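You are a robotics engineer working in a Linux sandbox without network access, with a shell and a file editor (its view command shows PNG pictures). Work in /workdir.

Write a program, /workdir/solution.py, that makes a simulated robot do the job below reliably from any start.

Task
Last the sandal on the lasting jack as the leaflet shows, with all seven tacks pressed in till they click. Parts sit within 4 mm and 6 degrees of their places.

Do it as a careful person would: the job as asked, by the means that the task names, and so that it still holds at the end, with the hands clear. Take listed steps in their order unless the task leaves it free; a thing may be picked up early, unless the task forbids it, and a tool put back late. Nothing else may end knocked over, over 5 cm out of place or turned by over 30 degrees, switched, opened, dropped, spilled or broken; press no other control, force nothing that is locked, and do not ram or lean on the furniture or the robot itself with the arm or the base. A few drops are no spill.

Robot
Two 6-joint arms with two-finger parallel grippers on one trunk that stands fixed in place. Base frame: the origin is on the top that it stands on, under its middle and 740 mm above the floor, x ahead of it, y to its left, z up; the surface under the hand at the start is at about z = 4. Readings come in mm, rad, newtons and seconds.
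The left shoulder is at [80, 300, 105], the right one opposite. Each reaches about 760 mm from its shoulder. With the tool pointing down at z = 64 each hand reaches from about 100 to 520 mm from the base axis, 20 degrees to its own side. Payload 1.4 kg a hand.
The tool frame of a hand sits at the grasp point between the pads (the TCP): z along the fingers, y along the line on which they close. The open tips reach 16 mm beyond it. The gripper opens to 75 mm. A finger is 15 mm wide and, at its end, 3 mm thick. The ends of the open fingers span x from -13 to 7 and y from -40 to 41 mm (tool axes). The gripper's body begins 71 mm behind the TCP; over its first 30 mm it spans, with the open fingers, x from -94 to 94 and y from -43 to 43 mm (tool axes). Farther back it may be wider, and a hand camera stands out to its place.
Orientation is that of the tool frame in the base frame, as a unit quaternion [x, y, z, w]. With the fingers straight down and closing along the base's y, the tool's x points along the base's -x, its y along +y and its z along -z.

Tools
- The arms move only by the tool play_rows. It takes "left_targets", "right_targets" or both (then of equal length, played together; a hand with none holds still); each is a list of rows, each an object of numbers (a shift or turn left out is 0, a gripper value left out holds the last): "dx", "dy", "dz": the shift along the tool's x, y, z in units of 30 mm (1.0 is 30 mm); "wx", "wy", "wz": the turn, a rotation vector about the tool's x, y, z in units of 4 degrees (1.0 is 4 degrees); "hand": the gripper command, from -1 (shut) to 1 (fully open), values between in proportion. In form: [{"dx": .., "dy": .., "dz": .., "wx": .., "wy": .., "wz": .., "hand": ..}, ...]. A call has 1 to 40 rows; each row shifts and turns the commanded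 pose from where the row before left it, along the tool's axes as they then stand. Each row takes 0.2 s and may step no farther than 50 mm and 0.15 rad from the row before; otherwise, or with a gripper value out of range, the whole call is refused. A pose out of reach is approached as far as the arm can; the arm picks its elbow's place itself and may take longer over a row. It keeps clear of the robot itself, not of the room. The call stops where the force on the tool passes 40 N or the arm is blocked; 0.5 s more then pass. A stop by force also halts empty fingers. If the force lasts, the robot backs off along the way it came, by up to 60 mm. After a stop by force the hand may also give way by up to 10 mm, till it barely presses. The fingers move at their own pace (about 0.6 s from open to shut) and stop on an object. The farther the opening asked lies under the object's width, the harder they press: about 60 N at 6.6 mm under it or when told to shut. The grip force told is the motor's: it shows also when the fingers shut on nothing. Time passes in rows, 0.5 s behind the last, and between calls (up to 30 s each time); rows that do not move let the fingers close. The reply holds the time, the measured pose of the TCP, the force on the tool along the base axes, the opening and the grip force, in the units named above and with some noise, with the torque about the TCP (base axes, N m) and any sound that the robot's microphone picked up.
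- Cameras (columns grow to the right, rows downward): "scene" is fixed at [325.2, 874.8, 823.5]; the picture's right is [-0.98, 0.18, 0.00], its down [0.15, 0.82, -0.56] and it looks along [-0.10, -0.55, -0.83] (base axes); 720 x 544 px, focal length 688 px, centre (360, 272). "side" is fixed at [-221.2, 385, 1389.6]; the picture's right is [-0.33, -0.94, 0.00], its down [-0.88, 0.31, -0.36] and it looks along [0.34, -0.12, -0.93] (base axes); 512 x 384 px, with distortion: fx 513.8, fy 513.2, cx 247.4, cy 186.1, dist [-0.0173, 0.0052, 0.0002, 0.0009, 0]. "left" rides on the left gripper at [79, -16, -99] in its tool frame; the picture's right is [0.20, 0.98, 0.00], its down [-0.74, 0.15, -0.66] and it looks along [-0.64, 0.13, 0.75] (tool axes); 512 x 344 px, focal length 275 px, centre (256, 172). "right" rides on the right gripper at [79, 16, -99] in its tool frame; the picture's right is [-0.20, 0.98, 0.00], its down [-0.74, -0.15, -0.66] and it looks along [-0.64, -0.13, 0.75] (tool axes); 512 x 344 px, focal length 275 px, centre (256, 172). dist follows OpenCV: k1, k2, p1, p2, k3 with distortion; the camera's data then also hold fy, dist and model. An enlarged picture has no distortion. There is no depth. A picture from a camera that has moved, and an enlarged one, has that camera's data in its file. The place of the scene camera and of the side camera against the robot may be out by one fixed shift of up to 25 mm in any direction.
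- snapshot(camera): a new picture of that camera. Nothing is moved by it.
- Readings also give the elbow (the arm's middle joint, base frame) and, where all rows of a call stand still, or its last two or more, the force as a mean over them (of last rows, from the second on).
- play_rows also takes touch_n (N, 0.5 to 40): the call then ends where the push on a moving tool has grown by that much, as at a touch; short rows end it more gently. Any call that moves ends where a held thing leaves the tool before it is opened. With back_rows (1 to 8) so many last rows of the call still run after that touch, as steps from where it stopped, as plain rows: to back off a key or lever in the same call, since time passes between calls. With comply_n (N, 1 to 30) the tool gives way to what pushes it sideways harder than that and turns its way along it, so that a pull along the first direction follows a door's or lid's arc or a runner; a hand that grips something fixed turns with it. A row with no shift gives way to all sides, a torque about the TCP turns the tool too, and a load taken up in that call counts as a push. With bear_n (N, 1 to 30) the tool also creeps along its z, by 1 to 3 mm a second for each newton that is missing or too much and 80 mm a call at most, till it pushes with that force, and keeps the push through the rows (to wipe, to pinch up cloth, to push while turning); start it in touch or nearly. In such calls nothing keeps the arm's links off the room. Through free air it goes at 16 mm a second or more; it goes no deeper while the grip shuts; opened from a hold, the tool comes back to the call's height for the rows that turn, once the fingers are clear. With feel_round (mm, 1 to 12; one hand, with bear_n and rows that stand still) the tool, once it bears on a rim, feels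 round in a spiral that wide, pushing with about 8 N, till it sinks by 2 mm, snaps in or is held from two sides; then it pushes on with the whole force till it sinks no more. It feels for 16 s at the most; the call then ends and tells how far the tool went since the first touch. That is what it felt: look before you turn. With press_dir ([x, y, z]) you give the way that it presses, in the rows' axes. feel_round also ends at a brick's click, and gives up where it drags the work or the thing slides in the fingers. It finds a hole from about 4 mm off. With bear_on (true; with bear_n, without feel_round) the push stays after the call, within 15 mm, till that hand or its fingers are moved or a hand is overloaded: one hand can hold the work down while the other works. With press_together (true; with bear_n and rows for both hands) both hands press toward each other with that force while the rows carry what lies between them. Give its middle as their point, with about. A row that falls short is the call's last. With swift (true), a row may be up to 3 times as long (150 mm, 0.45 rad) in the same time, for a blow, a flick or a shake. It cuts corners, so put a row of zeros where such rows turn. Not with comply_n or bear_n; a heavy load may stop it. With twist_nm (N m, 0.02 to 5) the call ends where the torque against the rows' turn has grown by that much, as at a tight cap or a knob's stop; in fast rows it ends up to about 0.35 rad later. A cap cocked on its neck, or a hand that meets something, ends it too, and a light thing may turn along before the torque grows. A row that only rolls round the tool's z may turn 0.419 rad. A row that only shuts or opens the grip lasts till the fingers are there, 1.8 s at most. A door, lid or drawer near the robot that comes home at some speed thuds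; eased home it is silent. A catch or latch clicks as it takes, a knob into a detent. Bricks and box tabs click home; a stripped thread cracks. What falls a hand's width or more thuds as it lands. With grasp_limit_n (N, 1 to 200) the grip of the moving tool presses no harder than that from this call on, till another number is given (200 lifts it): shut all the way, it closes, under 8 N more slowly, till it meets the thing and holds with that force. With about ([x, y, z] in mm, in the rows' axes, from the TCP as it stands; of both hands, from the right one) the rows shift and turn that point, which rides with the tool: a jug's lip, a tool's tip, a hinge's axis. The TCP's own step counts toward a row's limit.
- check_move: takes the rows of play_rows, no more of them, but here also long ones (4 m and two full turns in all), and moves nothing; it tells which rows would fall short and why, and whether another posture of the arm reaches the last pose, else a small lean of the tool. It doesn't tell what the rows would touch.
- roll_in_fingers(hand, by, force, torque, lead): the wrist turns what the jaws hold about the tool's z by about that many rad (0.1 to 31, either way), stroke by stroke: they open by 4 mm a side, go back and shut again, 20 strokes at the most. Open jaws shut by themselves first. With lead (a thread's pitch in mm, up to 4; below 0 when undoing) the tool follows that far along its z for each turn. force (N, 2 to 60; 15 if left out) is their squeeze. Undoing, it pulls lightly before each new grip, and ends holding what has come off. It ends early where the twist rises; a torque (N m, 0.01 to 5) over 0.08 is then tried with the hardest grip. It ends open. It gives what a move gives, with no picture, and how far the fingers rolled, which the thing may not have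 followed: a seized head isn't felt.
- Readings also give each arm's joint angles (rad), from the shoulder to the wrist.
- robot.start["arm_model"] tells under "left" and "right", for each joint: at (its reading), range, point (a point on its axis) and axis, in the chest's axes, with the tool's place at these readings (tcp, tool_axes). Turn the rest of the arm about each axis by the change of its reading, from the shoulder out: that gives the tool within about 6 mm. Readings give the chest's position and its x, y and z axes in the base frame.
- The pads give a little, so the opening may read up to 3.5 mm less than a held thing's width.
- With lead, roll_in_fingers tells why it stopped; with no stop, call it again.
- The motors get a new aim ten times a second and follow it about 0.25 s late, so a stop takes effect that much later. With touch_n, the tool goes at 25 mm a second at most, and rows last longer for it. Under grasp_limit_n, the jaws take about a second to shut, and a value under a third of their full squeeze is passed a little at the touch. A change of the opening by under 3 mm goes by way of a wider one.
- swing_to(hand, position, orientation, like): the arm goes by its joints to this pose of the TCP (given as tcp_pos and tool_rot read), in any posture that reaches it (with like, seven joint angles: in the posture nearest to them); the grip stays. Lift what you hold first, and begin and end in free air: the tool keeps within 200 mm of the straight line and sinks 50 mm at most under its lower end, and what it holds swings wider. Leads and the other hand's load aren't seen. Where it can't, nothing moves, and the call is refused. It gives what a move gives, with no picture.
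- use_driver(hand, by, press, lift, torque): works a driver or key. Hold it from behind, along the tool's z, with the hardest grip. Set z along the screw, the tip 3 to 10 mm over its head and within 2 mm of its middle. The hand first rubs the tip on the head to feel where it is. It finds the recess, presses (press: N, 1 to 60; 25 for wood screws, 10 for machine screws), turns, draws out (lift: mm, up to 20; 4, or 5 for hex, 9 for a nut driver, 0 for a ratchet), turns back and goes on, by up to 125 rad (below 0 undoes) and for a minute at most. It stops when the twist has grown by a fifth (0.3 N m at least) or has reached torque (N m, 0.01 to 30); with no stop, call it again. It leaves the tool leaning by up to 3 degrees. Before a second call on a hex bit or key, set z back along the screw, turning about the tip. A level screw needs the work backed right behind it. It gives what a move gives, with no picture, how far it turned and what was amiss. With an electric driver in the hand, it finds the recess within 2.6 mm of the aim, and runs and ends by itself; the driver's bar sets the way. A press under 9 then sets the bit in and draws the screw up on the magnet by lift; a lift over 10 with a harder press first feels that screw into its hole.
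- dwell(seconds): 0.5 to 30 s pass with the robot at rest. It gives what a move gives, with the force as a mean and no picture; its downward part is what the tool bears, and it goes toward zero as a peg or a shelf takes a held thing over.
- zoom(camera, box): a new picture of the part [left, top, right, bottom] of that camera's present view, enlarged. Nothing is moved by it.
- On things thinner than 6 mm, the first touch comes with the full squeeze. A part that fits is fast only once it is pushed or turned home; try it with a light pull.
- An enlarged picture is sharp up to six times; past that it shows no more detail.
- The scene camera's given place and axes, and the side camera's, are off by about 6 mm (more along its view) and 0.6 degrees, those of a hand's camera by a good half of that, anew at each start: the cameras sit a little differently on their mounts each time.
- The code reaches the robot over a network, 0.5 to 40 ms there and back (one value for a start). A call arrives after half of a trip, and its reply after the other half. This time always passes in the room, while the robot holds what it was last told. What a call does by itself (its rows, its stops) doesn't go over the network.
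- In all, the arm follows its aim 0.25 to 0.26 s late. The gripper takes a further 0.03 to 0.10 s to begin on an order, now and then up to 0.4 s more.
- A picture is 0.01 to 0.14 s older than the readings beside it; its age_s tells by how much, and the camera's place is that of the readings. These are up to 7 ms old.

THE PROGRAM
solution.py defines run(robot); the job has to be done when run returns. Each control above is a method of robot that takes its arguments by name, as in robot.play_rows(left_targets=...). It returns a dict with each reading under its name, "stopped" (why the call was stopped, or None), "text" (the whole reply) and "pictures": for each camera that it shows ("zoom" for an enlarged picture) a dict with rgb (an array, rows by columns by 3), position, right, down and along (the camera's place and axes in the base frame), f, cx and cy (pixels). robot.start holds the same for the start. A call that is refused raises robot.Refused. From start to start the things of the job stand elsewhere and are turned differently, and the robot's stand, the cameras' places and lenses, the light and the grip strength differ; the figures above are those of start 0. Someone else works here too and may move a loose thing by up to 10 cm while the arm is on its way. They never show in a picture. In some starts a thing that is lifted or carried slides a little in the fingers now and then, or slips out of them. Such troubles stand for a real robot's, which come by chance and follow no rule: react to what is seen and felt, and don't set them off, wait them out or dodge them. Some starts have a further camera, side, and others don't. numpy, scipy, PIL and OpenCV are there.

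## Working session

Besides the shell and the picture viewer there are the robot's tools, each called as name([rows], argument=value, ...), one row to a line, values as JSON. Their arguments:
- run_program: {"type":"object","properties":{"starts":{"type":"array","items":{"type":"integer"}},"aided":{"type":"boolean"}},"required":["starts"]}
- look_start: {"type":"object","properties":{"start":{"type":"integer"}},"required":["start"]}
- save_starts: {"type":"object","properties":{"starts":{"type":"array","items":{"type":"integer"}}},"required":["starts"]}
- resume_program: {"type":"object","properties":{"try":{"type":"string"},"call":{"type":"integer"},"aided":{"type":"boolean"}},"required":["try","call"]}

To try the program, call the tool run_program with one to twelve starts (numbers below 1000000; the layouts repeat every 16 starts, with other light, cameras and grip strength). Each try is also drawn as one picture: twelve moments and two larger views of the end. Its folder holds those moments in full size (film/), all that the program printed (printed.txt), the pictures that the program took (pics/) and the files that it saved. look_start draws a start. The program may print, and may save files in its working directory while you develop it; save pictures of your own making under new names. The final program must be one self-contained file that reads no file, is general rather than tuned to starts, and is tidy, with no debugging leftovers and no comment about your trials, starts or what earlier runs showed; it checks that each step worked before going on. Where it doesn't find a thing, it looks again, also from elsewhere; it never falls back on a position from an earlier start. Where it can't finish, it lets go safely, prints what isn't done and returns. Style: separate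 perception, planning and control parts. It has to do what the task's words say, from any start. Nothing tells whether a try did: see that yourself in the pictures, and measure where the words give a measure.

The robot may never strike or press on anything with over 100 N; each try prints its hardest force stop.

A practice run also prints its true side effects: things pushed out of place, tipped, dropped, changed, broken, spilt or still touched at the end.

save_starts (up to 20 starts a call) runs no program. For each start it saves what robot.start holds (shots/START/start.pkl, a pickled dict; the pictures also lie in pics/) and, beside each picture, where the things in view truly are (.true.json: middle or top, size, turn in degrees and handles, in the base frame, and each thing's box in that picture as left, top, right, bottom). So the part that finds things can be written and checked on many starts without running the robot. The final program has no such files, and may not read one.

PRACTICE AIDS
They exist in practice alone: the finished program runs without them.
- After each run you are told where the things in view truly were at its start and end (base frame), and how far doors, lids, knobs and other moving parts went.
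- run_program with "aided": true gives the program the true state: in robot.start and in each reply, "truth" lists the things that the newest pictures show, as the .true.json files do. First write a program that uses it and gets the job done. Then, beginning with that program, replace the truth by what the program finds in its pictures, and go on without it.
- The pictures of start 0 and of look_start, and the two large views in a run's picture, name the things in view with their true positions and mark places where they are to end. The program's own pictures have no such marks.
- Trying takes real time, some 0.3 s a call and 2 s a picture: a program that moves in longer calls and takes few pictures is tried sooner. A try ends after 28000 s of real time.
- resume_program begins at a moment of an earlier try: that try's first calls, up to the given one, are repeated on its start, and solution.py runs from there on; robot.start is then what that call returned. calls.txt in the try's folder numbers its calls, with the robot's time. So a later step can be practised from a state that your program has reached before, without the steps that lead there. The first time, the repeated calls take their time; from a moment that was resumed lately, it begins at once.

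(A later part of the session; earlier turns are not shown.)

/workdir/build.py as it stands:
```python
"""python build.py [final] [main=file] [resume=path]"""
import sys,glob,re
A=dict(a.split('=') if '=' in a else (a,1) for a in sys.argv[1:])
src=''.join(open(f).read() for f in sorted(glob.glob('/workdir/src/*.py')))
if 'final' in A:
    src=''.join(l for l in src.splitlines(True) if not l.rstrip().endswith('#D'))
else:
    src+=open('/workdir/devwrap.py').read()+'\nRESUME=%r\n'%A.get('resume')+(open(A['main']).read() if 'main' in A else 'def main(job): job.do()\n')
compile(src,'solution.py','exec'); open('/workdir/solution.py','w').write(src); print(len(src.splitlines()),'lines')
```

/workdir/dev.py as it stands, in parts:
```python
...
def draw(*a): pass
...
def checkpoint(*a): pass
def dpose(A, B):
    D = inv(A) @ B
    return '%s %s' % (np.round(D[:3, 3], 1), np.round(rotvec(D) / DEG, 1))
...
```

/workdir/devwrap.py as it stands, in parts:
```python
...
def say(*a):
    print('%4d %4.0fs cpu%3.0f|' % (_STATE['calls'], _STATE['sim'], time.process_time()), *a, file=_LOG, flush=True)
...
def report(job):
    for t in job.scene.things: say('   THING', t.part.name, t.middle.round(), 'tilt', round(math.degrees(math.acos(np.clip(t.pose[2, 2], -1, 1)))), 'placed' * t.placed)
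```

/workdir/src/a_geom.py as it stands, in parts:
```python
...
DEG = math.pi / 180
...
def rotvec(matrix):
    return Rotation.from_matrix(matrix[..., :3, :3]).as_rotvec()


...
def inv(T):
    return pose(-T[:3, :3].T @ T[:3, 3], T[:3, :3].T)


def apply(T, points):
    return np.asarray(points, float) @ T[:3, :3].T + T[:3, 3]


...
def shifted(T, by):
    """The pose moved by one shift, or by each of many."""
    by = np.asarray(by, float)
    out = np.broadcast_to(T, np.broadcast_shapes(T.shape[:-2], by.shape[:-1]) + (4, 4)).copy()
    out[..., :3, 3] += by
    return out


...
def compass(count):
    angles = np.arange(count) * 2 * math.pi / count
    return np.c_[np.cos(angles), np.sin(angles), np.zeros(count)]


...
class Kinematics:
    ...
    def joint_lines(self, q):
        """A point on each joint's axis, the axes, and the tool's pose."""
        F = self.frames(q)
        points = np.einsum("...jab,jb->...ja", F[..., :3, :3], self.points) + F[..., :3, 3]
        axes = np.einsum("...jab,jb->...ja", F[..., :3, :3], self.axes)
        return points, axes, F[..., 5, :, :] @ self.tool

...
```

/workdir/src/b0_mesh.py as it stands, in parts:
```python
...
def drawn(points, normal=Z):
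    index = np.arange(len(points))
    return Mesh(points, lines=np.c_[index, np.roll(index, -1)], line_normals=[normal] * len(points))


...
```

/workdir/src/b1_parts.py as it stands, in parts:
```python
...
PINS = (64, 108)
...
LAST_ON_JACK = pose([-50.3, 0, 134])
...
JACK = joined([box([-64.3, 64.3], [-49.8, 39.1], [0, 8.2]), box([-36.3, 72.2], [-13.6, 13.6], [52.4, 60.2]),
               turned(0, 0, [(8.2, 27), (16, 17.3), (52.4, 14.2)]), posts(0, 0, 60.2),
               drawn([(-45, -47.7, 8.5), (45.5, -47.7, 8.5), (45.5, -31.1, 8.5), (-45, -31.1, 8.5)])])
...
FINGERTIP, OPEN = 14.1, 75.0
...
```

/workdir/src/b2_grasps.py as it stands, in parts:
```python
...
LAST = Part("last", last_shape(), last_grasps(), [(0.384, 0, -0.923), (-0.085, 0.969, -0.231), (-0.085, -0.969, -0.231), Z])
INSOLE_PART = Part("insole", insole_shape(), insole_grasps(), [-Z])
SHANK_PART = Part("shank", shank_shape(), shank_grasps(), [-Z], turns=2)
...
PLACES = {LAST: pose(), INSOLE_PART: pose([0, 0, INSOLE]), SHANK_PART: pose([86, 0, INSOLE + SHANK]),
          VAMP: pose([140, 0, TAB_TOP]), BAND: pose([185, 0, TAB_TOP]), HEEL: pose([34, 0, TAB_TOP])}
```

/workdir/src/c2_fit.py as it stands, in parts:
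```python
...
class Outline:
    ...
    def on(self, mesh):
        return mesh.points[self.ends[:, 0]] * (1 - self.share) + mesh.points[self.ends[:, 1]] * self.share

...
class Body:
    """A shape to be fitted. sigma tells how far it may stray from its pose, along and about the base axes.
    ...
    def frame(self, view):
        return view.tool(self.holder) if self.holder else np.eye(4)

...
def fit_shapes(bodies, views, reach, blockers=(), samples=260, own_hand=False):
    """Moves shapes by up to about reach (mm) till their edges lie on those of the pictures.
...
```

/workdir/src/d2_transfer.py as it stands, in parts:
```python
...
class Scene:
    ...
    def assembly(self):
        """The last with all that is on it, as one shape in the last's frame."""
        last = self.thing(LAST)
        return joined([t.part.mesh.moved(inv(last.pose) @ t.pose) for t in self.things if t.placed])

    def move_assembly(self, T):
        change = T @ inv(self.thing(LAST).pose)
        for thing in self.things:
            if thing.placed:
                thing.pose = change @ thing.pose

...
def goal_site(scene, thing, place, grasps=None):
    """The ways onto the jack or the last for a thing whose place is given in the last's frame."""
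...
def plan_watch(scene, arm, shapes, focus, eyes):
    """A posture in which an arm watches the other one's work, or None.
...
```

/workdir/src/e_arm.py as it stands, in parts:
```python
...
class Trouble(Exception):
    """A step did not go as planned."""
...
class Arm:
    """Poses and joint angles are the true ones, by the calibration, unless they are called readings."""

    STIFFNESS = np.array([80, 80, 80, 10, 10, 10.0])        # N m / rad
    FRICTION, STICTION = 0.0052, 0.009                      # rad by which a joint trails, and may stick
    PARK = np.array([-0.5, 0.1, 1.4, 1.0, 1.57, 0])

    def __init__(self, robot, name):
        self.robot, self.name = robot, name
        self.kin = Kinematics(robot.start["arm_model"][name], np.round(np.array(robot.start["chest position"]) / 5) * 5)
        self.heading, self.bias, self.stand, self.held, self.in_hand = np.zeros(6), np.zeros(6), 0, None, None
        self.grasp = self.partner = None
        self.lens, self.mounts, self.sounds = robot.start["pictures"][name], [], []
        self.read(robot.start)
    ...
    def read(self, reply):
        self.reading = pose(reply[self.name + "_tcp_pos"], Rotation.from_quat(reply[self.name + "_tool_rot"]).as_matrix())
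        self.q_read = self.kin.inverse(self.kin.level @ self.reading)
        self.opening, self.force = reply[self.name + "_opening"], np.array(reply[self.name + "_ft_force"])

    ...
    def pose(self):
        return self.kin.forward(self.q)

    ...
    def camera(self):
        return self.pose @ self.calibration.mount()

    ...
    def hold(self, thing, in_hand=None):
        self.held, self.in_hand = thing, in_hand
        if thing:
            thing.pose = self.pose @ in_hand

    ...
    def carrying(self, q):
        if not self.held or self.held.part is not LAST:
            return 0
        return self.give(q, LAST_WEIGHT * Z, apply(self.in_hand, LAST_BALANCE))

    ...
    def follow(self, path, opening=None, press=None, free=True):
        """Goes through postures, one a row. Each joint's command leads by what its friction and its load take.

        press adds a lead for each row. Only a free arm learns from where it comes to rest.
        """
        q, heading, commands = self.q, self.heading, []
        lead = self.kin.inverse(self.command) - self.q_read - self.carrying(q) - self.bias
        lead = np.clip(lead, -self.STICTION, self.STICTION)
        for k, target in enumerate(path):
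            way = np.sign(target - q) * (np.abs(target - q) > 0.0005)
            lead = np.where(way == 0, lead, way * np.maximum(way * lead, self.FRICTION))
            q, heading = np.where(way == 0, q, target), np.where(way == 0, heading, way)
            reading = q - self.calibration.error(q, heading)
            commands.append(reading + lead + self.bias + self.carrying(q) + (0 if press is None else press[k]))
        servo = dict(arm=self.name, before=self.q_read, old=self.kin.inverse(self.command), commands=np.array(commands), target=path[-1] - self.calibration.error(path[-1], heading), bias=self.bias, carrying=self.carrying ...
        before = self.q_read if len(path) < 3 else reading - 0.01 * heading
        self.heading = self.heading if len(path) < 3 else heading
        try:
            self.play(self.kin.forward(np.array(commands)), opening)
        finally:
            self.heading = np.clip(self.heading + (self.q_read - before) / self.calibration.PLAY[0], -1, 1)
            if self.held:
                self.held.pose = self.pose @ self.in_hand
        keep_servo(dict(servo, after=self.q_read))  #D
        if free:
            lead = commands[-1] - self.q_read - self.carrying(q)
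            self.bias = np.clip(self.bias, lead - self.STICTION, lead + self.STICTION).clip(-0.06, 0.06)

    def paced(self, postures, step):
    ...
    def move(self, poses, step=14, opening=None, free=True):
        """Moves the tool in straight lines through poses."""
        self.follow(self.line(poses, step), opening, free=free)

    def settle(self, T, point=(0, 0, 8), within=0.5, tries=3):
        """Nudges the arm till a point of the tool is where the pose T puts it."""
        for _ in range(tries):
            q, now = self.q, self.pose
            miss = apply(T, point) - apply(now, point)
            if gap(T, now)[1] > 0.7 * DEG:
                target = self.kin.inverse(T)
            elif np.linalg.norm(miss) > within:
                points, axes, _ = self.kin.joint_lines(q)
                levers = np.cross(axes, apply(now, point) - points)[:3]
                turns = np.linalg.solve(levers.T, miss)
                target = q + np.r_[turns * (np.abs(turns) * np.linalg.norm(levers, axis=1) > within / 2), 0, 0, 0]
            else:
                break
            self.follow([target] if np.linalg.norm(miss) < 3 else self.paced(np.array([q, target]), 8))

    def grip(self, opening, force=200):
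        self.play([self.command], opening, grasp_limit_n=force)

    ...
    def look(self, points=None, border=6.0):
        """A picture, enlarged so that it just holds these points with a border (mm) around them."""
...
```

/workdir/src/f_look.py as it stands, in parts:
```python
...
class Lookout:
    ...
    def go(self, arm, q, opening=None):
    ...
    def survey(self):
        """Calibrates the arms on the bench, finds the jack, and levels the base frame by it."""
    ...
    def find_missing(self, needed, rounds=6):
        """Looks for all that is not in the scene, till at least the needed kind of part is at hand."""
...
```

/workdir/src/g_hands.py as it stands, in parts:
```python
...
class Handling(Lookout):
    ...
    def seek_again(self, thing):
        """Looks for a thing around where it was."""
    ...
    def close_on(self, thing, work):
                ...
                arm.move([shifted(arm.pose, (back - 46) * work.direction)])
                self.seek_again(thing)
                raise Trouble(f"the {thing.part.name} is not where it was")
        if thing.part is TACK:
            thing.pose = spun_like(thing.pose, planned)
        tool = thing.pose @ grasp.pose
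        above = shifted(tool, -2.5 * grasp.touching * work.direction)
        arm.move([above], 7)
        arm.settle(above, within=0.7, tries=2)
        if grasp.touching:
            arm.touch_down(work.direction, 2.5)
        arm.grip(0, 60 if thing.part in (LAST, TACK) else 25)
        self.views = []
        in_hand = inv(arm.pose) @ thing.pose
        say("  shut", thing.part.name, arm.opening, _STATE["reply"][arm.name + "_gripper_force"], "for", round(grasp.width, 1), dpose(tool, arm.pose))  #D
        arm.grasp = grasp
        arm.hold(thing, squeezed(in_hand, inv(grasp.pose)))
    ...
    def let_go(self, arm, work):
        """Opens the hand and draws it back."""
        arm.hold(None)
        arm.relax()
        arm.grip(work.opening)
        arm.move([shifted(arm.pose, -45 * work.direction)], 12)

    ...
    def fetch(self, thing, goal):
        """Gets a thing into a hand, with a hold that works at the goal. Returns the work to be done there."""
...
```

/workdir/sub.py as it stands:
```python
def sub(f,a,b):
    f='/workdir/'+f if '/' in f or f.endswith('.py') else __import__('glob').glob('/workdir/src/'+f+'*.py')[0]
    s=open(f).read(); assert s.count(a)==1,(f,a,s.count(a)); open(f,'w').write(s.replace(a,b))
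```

```bash
cd /workdir; python - <<'E'
from sub import sub
sub('e_','''    FRICTION, STICTION = 0.0052, 0.009                      # rad by which a joint trails, and may stick
''','''    FRICTION = np.array([2.6, 5.5, 5.5, 4.5, 2.8, 2.7]) / 1000      # rad by which a moving joint trails
    STICTION = np.array([6, 10, 12, 10, 10, 8]) / 1000              # and by which a resting one may stick
''')
sub('e_','''            lead = commands[-1] - self.q_read - self.carrying(q)
            self.bias = np.clip(self.bias, lead - self.STICTION, lead + self.STICTION).clip(-0.06, 0.06)
''','''            lead, moved = commands[-1] - self.q_read - self.carrying(q), self.q_read - start
            trust = np.where(np.abs(moved).max() > 0.1, 0.6, 0.3) * (moved * heading > 0.002)
            self.bias = self.bias + trust * (lead - heading * self.FRICTION - self.bias)
            self.bias = np.clip(self.bias, lead - self.STICTION, lead + self.STICTION).clip(-0.06, 0.06)
''')
sub('e_','''        q, heading, commands = self.q, self.heading, []
''','''        q, start, heading, commands = self.q, self.q_read, self.heading, []
''')
sub('e_','''        before = self.q_read if len(path) < 3 else reading - 0.01 * heading
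''','''        before = start if len(path) < 3 else reading - 0.01 * heading
''')
s=open('src/e_arm.py').read()
a=s.index('    def settle('); b=s.index('    def grip(')
s=s[:a]+'''    def settle(self, T, point=(0, 0, 8), within=0.5, along=Z, tries=8):
        """Nudges the arm till a point of the tool is where the pose T puts it; along one direction it may be farther off.

        The joints stick and slip, so each nudge uses only the few that promise the least scatter.
        """
        weights = np.eye(3) - 0.7 * np.outer(along, along)
        for attempt in range(tries):
            q, now = self.q, self.pose
            miss = np.r_[weights @ (apply(T, point) - apply(now, point)), 25 * rotvec(T @ inv(now))]
            say("    settle", miss.round(1))  #D
            if np.linalg.norm(miss) > 4 or np.linalg.norm(miss[3:]) > 0.8:
                self.move([T], 8)
            elif np.linalg.norm(miss[:3]) < within * (1 + attempt / 10):
                break
            else:
                points, axes, _ = self.kin.joint_lines(q)
                levers, best = np.c_[np.cross(axes, apply(now, point) - points) @ weights, 25 * axes], (np.inf, 0)
                for joints in (list(c) for n in (1, 2, 3) for c in itertools.combinations(range(6), n)):
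                    turns = np.zeros(6)
                    turns[joints] = np.linalg.lstsq(levers[joints].T, miss, rcond=None)[0]
                    cost = ((turns @ levers - miss) ** 2).sum() + ((0.0016 * levers[joints]) ** 2).sum() + 200 * turns @ turns
                    best = (cost, turns) if cost < best[0] else best
                self.follow([q + best[1]])

'''+s[b:]
open('src/e_arm.py','w').write(s)
sub('g_','arm.settle(above, within=0.7, tries=2)','arm.settle(above, within=0.8, along=0 * Z, tries=4)')
E
cat > src/h_job.py <<'E'


# ======================================================================
# Control: bringing a held thing to its place, by sight
# ======================================================================

class Mounting:
    """A held thing on its way onto the jack or the last (the base). The other arm watches from the side.

    Poses of the thing, and the focus (the points that matter most once it is in place), are in the base's frame.
    """

    def __init__(self, job, work, place, focus, border):
        self.job, self.scene, self.thing, self.arm = job, job.scene, work.arm.held, work.arm
        if self.thing.part is LAST:
            self.shape, self.base = JACK, self.scene.jack
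        else:
            self.shape, self.base = self.scene.assembly(), self.scene.thing(LAST).pose
        self.way = inv(self.base) @ work.way
        self.focus, self.border = np.array(focus, float), border
        self.own = apply(inv(self.way[-1] if place is None else place), focus)

    def tool(self, T):
        """The tool pose that gives the thing this pose on the base."""
        return self.base @ T @ inv(self.arm.in_hand)

    def miss(self, T):
        """How far the thing's points of the focus are from where the pose T puts them."""
        return apply(inv(self.base) @ self.thing.pose, self.own) - apply(T, self.own)

    def pictures(self, moves):
        """Pictures from the watching arm, after each of so many moves or else from where it is; then one from the hand itself."""
        arm, watcher, views = self.arm, self.arm.partner, []
        points = np.r_[apply(self.base, self.focus), apply(self.thing.pose, self.own)]
        shapes = [(self.shape, self.base), (self.thing.part.mesh, self.thing.pose)]
        for _ in range(moves):
            q = plan_watch(self.scene, watcher, shapes, points, [arm.camera[:3, 3]] + [view.pose[:3, 3] for view in views])
            if q is not None:
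                self.job.go(watcher, q, OPEN)
                views.append(watcher.look(points, self.border))
        if not views and not watcher.parked:
            views.append(watcher.look(points, self.border))
        return views + [arm.look(points, self.border)]

    def measure(self, reach, moves=0):
        """Updates the poses of the base and of the thing in the fingers; they may be off by about reach (mm)."""
        arm, name, views = self.arm, self.thing.part.name, self.pictures(moves)
        for reach in (reach, reach + 5):
            loose = reach / 6
            base = Body(self.shape, self.base, loose * np.array([4, 4, 3, 0.012, 0.012, 0.03]))
            held = Body(self.thing.part.mesh, arm.in_hand, loose * np.array([4, 1.5, 4, 0.05, 0.15, 0.05]), arm.name)
            base, held = fit_shapes([base, held], views, reach, samples=450)
            say("  measured %.2f %.2f | %.2f %.2f" % (base.support, base.seen, held.support, held.seen), "base", (apply(inv(self.base) @ base.pose, self.focus) - self.focus).mean(0).round(1), (rotvec(inv(self.base) @ base.pose) / DEG).round(1), "held", (apply(held.pose, self.own) - apply(arm.in_hand, self.own)).mean(0).round(1), (rotvec(held.pose @ inv(arm.in_hand)) / DEG).round(1))  #D
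            for view in views:  #D
                draw("m", view, [(self.shape, base.drawn[view]), (self.thing.part.mesh, held.drawn[view])])  #D
            if min(base.support, held.support) > 0.55:
                break
        if held.support < 0.45:
            raise Trouble(f"the {name} is not held as it should be")
        if base.support < 0.45:
            raise Trouble(f"the place for the {name} is not where it was")
        self.base = base.pose
        arm.hold(self.thing, held.pose)
        if self.thing.part is not LAST:
            self.scene.move_assembly(base.pose)

    def come_near(self):
        self.job.reach(self.arm, self.tool(self.way[0]))
        self.measure(7, moves=2)

    def line_up(self, T, within=0.5, along=Z):
        """Moves the thing freely to a pose, and corrects it by sight; along one direction it may be farther off."""
        self.arm.move([self.tool(T)], 8)
        for _ in range(3):
            self.settle(T, within, along)
            self.measure(2.5)
            miss = self.miss(T)
            say("  lined up", miss.round(1).tolist())  #D
            if np.linalg.norm(miss - 0.7 * np.outer(miss @ along, along), axis=1).max() < 1.6 * within:
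                return
        self.settle(T, within, along)

    def settle(self, T, within, along):
        self.arm.settle(self.tool(T), apply(self.arm.in_hand, self.own.mean(0)), within, self.base[:3, :3] @ along)

    def go_on(self, poses, step=4):
        """Moves the thing on through poses, where it may touch. Returns how far it stays from the last one."""
        self.arm.move([self.tool(T) for T in poses], step, free=False)
        say("  short", self.miss(poses[-1]).round(1).tolist(), (rotvec(inv(self.base @ poses[-1]) @ self.thing.pose) / DEG).round(1), self.arm.force)  #D
        return self.miss(poses[-1]).mean(0)

    def thread(self, above, depth, play):
        """Lowers the thing from a pose by a depth at which holes and pins have met. If they miss, it tries a little aside."""
        for aside in np.r_[[0 * Z, 0 * Z], 0.6 * play * compass(5)]:
            self.line_up(shifted(above, aside))
            inside = shifted(above, aside - depth * Z)
            self.go_on([inside])
            self.measure(2.5)
            miss = self.miss(shifted(above, -depth * Z))
            say("  threaded", miss.round(1).tolist())  #D
            if miss[:, 2].max() < 2 and np.linalg.norm(miss[:, :2], axis=1).max() < play + 0.7:
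                return
        raise Trouble(f"the {self.thing.part.name} does not go on")


# ======================================================================
# The job
# ======================================================================

class Job(Handling):
    def inspect(self, thing, arm):
        """Measures a thing that has been put on the jack or the last, together with what it is on. Returns its pose there."""
        scene, part = self.scene, thing.part
        shape, base = (JACK, scene.jack) if part is LAST else (scene.assembly([thing]), scene.thing(LAST).pose)
        points, views = apply(thing.pose, part.corners), []
        for eye in (arm.partner, arm):
            if not eye.parked:
                views.append(eye.look(points, 40))
        for reach in (4, 9):
            bodies = [Body(shape, base, reach * np.array([0.6, 0.6, 0.5, 0.002, 0.002, 0.005])),
                      Body(part.mesh, thing.pose, reach * np.array([0.8, 0.8, 0.8, 0.012, 0.012, 0.012]))]
            under, fit = fit_shapes(bodies, views, reach, samples=450)
            say("  inspected %.2f %.2f | %.2f %.2f" % (under.support, under.seen, fit.support, fit.seen), dpose(under.pose, fit.pose))  #D
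            for view in views:  #D
                draw("i", view, [(shape, under.drawn[view]), (part.mesh, fit.drawn[view])])  #D
            if min(under.support, fit.support) > 0.55:
                break
        if fit.support < 0.45:
            self.seek_again(thing)
            raise Trouble(f"the {part.name} has not stayed where it was put")
        if part is not LAST:
            scene.move_assembly(under.pose)
        thing.pose = fit.pose
        return inv(under.pose) @ fit.pose

    def mount_last(self):
        last = self.scene.thing(LAST)
        work = self.fetch(last, goal_site(self.scene, last, pose()))
        checkpoint(self, "last held")  #D
        mounting = Mounting(self, work, None, [(-19.5, 0, 61), (19.5, 0, 61)], 75)
        mounting.come_near()
        mounting.thread(mounting.way[1], 10, 2.2)
        for z in (17, 6, 0):
            mounting.go_on([shifted(LAST_ON_JACK, z * Z)])
        self.let_go(work.arm, work)
        self.inspect(last, work.arm)
        last.placed = True

    def mount_sheet(self, part):
        thing = self.scene.thing(part)
        work = self.fetch(thing, goal_site(self.scene, thing, PLACES[part]))
        checkpoint(self, part.name + " held")  #D
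        mounting = Mounting(self, work, None, [(x, 0, 8) for x in PINS], 60 if part is INSOLE_PART else 35)
        mounting.come_near()
        mounting.thread(mounting.way[1], 9 if part is INSOLE_PART else 10, 1.2)
        self.let_go(work.arm, work)
        self.inspect(thing, work.arm)
        thing.placed = True
E
python - <<'E'
from sub import sub
sub('d2','''    def assembly(self):''','''    def assembly(self, without=()):''')
sub('d2','''for t in self.things if t.placed])''','''for t in self.things if t.placed and t not in without])''')
E
cat > exp/m4.py <<'E'
def main(job):
    job.survey(); job.find_missing(LAST); report(job); checkpoint(job,'found')
    job.mount_last(); checkpoint(job,'last on')
    job.mount_sheet(INSOLE_PART); checkpoint(job,'insole on')
    job.mount_sheet(SHANK_PART); checkpoint(job,'shank on')
E
python build.py main=exp/m4.py
```

```text
2661 lines
```

run_program(starts=[2])

```text
start 2: the program ran to its end; ended at 165 s after 109 calls; force stops 0; side effects: jack last is still touched; picture: runs/022_start2/film.png
truly, at the start (base frame, mm): flat-soled last middle [423.0, 127.0, 56.0], turned -90.0 degrees; punched insole middle [413.0, -143.0, 15.0], turned -90.0 degrees; short shank middle [499.0, -163.0, 1.0], turned -156.0 degrees; pink vamp strap middle [367.0, 88.0, 17.0], turned 22.0 degrees; glitter toe band middle [125.0, -108.0, 16.0], turned 66.0 degrees; gold heel piece middle [145.0, 32.0, 14.0], turned -105.0 degrees; lasting tack middle [346.0, -87.0, 6.0], turned 18.0 degrees; lasting tack middle [210.0, -99.0, 6.0], turned 26.0 degrees; lasting tack middle [181.0, 302.0, 6.0], turned -167.0 degrees; lasting tack middle [510.0, 169.0, 6.0], turned -107.0 degrees; lasting tack middle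 [518.0, -29.0, 6.0], turned 117.0 degrees; lasting tack middle [189.0, 106.0, 6.0], turned 90.0 degrees; lasting tack middle [332.0, 315.0, 6.0], turned -172.0 degrees; jewel stud middle [438.0, -394.0, 22.0], turned 0.0 degrees; bent shank middle [258.0, -372.0, 35.0], turned 0.0 degrees; tall silver strap middle [470.0, -462.0, 34.0], turned 0.0 degrees
truly, at the end (base frame, mm): flat-soled last middle [279.0, -29.0, 144.0], turned -91.0 degrees; punched insole middle [413.0, -143.0, 15.0], turned -90.0 degrees; short shank middle [499.0, -163.0, 1.0], turned -156.0 degrees; pink vamp strap middle [367.0, 88.0, 17.0], turned 22.0 degrees; glitter toe band middle [125.0, -108.0, 16.0], turned 66.0 degrees; gold heel piece middle [145.0, 32.0, 14.0], turned -105.0 degrees; lasting tack middle [346.0, -87.0, 6.0], turned 18.0 degrees; lasting tack middle [210.0, -99.0, 6.0], turned 26.0 degrees; lasting tack middle [181.0, 302.0, 6.0], turned -167.0 degrees; lasting tack middle [510.0, 169.0, 6.0], turned -107.0 degrees; lasting tack middle [518.0, -29.0, 6.0], turned 117.0 degrees; lasting tack middle [189.0, 106.0, 6.0], turned 90.0 degrees; lasting tack middle [332.0, 315.0, 6.0], turned -172.0 degrees; bent shank middle [258.0, -372.0, 35.0], turned 0.0 degrees; lasting leaflet middle [649.0, 14.0, 133.0], turned -90.0 degrees; left footbed middle [311.0, -454.0, 33.0], turned 0.0 degrees
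n main
    job.mount_last(); checkpoint(job,'last on')
    ~~~~~~~~~~~~~~^^
  File "solution.py", line 2568, in mount_last
    mounting.thread(mounting.way[1], 10, 2.2)
    ~~~~~~~~~~~~~~~^^^^^^^^^^^^^^^^^^^^^^^^^^
  File "solution.py", line 2521, in thread
    self.line_up(shifted(above, aside))
    ~~~~~~~~~~~~^^^^^^^^^^^^^^^^^^^^^^^
  File "solution.py", line 2502, in line_up
    self.measure(2.5)
    ~~~~~~~~~~~~^^^^^
  File "solution.py", line 2487, in measure
    raise Trouble(f"the place for the {name} is not where it was")
<run_path>.Trouble: the place for the last is not where it was
```

```bash
cd /workdir; ./lg 022 45; ./ov - '*_m'
```

```text
/workdir/runs/022_start2
  77  146s cpu 38|   measured 0.75 0.66 | 0.79 1.15 base [0.3 0.5 0.6] [ 0.  -0.4 -0.1] held [-0.8  0.3  0.3] [-0.3 -0.8  0.1]
  77  146s cpu 38|   lined up [[0.5, -0.4, -0.5], [0.5, -0.2, -0.3]]
  78  147s cpu 38|   short [[1.7, 0.3, 4.5], [1.7, 0.1, 4.9]] [ 0.3 -0.5 -0.2] [ 0.4 -0.6 -1.1]
  80  147s cpu 38|   measured 0.34 0.68 | 0.81 1.15 base [-1.   1.   2.2] [-0.   0.3  0.6] held [ 0.5 -0.2 -0.5] [ 0.1  0.6 -0.1]
  80  147s cpu 38|   measured 0.75 0.66 | 0.81 1.16 base [-0.3 -0.3 -0.5] [0.  0.2 0.1] held [ 0.4 -0.2 -0.5] [ 0.1  0.6 -0.2]
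  80  147s cpu 38|   threaded [[1.2, 0.4, 5.3], [1.2, 0.2, 5.4]]
  81  149s cpu 38|     settle [ 0.8 -2.1  0.7 -0.3 -0.3 -0.1]
  82  150s cpu 38|     settle [-0.3  1.1 -0.1  0.1 -0.1  0. ]
  83  150s cpu 38|     settle [ 1.4  0.1 -0.3 -0.  -0.   0.2]
  84  151s cpu 38|     settle [ 0.6  0.2  0.2 -0.1  0.1  0.5]
  86  151s cpu 38|   measured 0.76 0.66 | 0.82 1.16 base [-0.3  0.5  0.4] [ 0. -0. -0.] held [ 0.1  0.1 -0. ] [-0.1  0.   0.1]
  86  151s cpu 38|   lined up [[0.5, -0.6, -0.8], [0.5, -1.3, -1.0]]
  86  151s cpu 38|     settle [ 1.   0.5  0.3 -0.1  0.1  0.4]
  87  152s cpu 38|     settle [ 0.7 -0.   0.2 -0.1  0.2  0.4]
  88  153s cpu 38|     settle [-1.2 -0.  -0.2 -0.   0.5  0.5]
  89  153s cpu 38|     settle [ 0.1 -0.1 -0.1 -0.1  0.3  0.3]
  91  153s cpu 38|   measured 0.34 0.69 | 0.81 1.16 base [-0.5  1.2  3. ] [0.1 0.4 0.4] held [-0.1 -0.   0.2] [ 0.1 -0.1  0.1]
  91  153s cpu 38|   measured 0.76 0.66 | 0.82 1.15 base [-0.   0.1  0.1] [-0.  -0.   0.1] held [-0.1 -0.1  0. ] [ 0.1 -0.  -0. ]
  91  153s cpu 38|   lined up [[-0.0, -0.0, 0.4], [-0.0, -0.5, 0.2]]
  92  155s cpu 38|   short [[1.6, 0.9, 4.3], [1.6, 0.9, 4.8]] [ 0.1 -0.7  0. ] [-0.9  0.4 -1.4]
  94  155s cpu 38|   measured 0.34 0.68 | 0.82 1.16 base [0.  1.5 3.8] [-0.1 -0.5  0.2] held [-1.4  0.6 -0.8] [-0.6 -0.9  0.2]
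  94  155s cpu 39|   measured 0.76 0.66 | 0.84 1.15 base [0.8 0.4 0.8] [ 0.  -1.  -0.1] held [-1.3  0.8 -0.9] [-0.9 -0.9  0. ]
  94  155s cpu 39|   threaded [[3.0, 1.1, 5.0], [3.0, 1.6, 5.5]]
  95  157s cpu 39|     settle [-0.9  0.9  0.5  0.  -0.1 -0.1]
  96  157s cpu 39|     settle [-0.5 -0.5 -0.2 -0.  -0.  -0. ]
  97  158s cpu 39|     settle [-0.3 -0.6  0.  -0.  -0.2  0. ]
  98  159s cpu 39|     settle [-0.4 -0.2  0.1 -0.  -0.1  0.2]
 100  159s cpu 39|   measured 0.41 0.71 | 0.62 1.14 base [ 0.7 -1.3  1.9] [-0.4  0.1 -0.6] held [-0.1  0.1 -0. ] [-0.1 -0.1 -0. ]
 100  159s cpu 39|   measured 0.76 0.66 | 0.83 1.17 base [-0.3  0.3  0.3] [ 0.  -0.  -0.1] held [-0.   0.  -0.1] [-0.  -0.  -0.1]
 100  159s cpu 39|   lined up [[0.0, 0.3, -0.7], [0.0, 0.0, -0.7]]
 101  161s cpu 39|   short [[-1.5, -0.2, 1.9], [-1.5, -0.2, 1.8]] [-0.1  0.2  0. ] [ 1.9 -0.6 -3.7]
 103  161s cpu 39|   measured 0.39 0.69 | 0.62 1.15 base [ 0.7 -0.9  2.1] [-0.4  0.1 -0.6] held [-0.3  0.1 -0.1] [-0.1 -0.2  0. ]
 103  161s cpu 39|   measured 0.68 0.66 | 0.84 1.17 base [0.  0.6 0.1] [-0.4 -0.4  0.5] held [-0.2 -0.1 -0.2] [ 0.1 -0.1  0. ]
 103  161s cpu 39|   threaded [[-0.8, 0.3, 2.2], [-0.9, -0.0, 1.8]]
 104  162s cpu 39|     settle [ 0.4 -0.2 -0.3 -0.1  0.  -0.1]
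 105  163s cpu 39|     settle [ 0.1  0.5 -0.4 -0.   0.   0.1]
 106  164s cpu 39|     settle [-0.5 -0.7 -0.1 -0.1  0.  -0.2]
 107  165s cpu 39|     settle [-0.   0.1 -0.2 -0.   0.  -0. ]
 109  165s cpu 40|   measured 0.40 0.72 | 0.61 1.14 base [ 0.3 -1.   1.3] [-0.2  0.2 -0.4] held [-0.1  0.2  0.2] [-0.2 -0.2  0.1]
 109  165s cpu 40|   measured 0.37 0.69 | 0.83 1.16 base [-0.4  0.1  1.9] [-2.9 -2.8  1.8] held [-0.   0.1  0. ] [-0.1 -0.   0.1]
 109  165s cpu 40| Traceback (most recent call last):
<run_path>.Trouble: the place for the last is not where it was

 109  165s cpu 40| CHECKPOINT end
 109  165s cpu 40| real 165.6268229484558
['0058_m', '0060_m', '0061_m', '0067_m', '0068_m', '0070_m', '0071_m', '0076_m', '0077_m', '0079_m', '0080_m', '0085_m', '0086_m', '0090_m', '0091_m', '0093_m', '0094_m', '0099_m', '0100_m', '0102_m', '0103_m', '0108_m', '0109_m']
```

View /tmp/a.png

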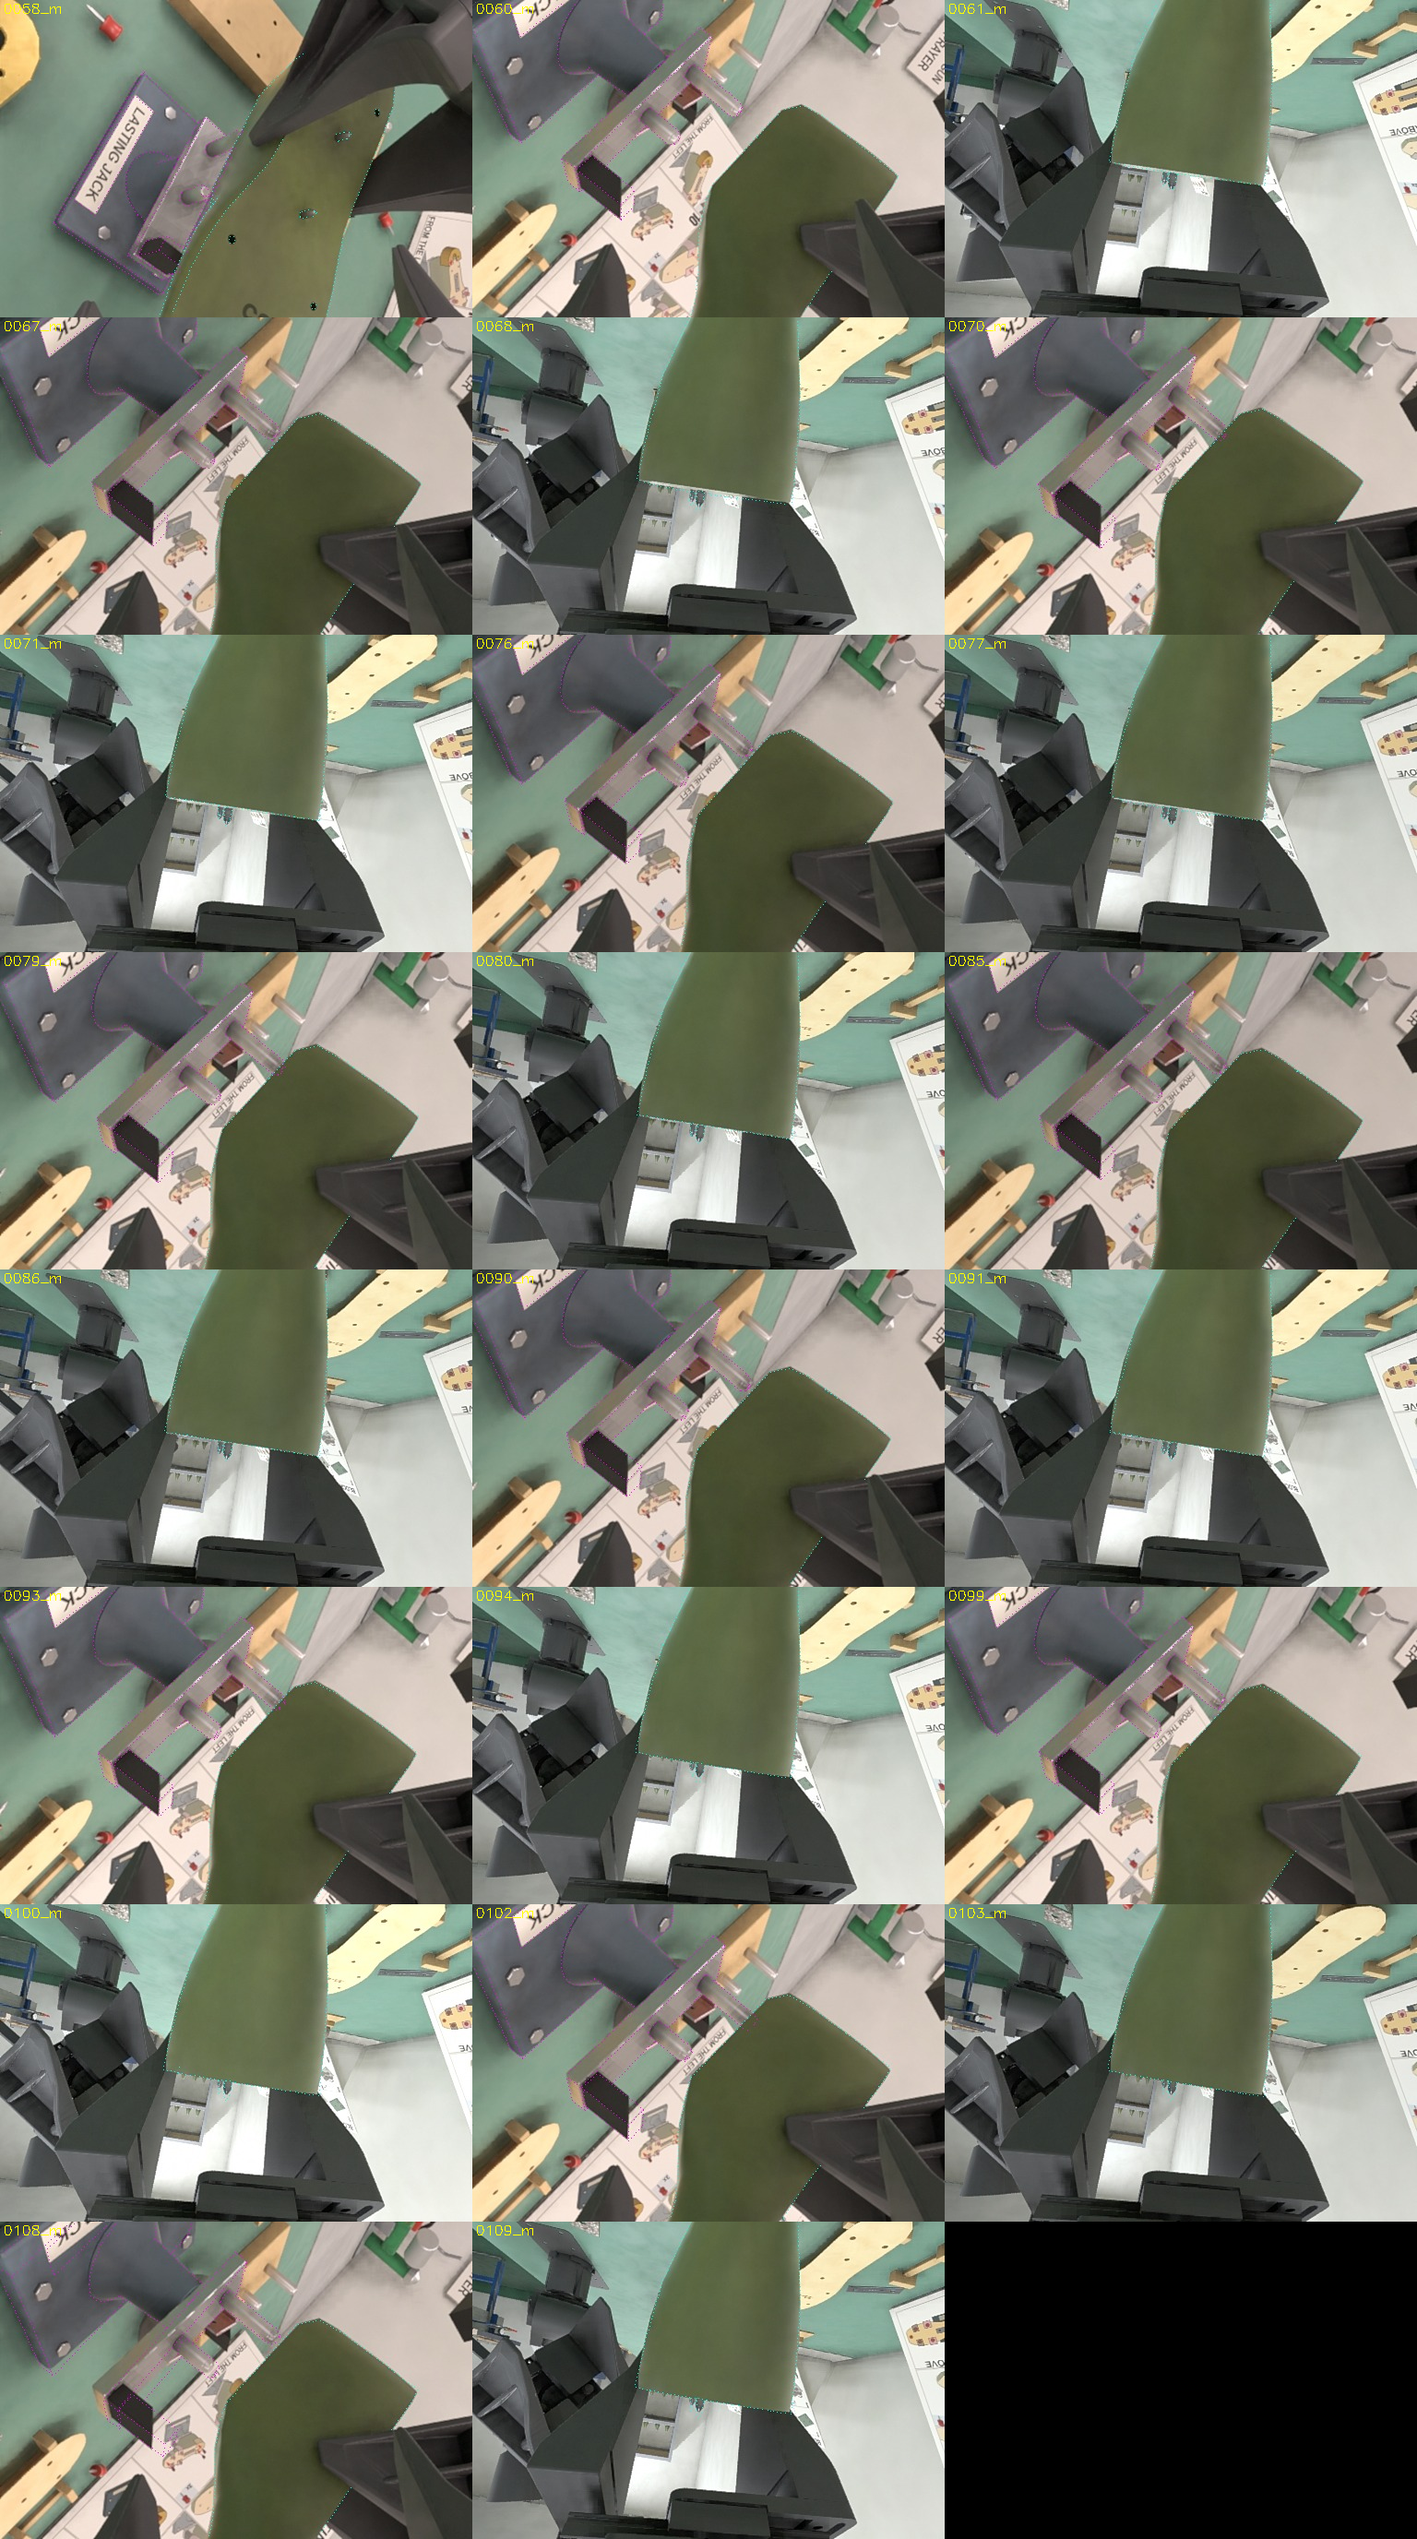

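```bash
cd /workdir; sed -n '/^Hand = /,/^def silhouette/p' src/c1_calib.py; grep -n "\.stand\b" src/c*.py | cut -c1-170
```

```text
Hand = collections.namedtuple("Hand", "name tool opening load")      # a load is a shape with its pose in the tool frame


class Viewpoint:
    """What a hand's camera sees; the other hand may stand beside it. Pixel centres have whole coordinates."""

    def __init__(self, picture, mount, hand, beside=None):
        self.f, self.centre = picture["f"], np.array([picture["cx"], picture["cy"]]) - 0.5
        self.size = np.array(picture["rgb"].shape[1::-1])
        self.pose, self.hand, self.beside = hand.tool @ mount, hand, beside

    def tool(self, name):
        return (self.hand if self.hand.name == name else self.beside).tool

    def project(self, points):
        c = apply(inv(self.pose), points)
        return self.f * c[..., :2] / np.maximum(c[..., 2:], 1.0) + self.centre

    def rays(self, pixels):
        flat = (np.asarray(pixels, float) - self.centre) / self.f
        return unit(np.concatenate([flat, np.ones_like(flat[..., :1])], -1)) @ self.pose[:3, :3].T

    def on_level(self, pixels, z):
        rays, eye = self.rays(pixels), self.pose[:3, 3]
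        return eye + rays * (z - eye[2]) / np.minimum(rays[..., 2:], -0.02)

    def blockers(self):
        """The shapes of the hands and of what they hold, with their poses."""
        hands = [hand for hand in (self.hand, self.beside) if hand]
        return ([(hand_shape(round(hand.opening), hand is self.beside), hand.tool) for hand in hands]
                + [(hand.load[0], hand.tool @ hand.load[1]) for hand in hands if hand.load])

    def inside(self, pixels, border=0):
        return ((pixels >= border) & (pixels <= self.size - 1 - border)).all(-1)


class View(Viewpoint):
    """One picture of a hand's camera. Pictures of one stand were taken without a move between them."""

    def __init__(self, picture, calibration, heading, stand, hand, beside=None):
        super().__init__(picture, np.eye(4), hand, beside)
        self.rgb, self.told, self.cache = picture["rgb"], told_pose(picture), {}
        self.calibration, self.heading, self.stand = calibration, heading, stand
        self.update()

    def update(self):
        cal = self.calibration
        self.q = cal.kin.inverse(cal.kin.level @ self.told @ inv(cal.told_mount))
        self.hand = self.hand._replace(tool=cal.tool(self.q, self.heading))
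        self.pose = self.hand.tool @ cal.mount()


def silhouette(view, mesh, T):
src/c1_calib.py:87:        self.calibration, self.heading, self.stand = calibration, heading, stand
src/c2_fit.py:127:    poses, stands = [body.pose for body in bodies], list(dict.fromkeys(view.stand for view in views[::-1]))
src/c2_fit.py:134:        return 0 if bodies[n].holder == view.hand.name else stands.index(view.stand)
```

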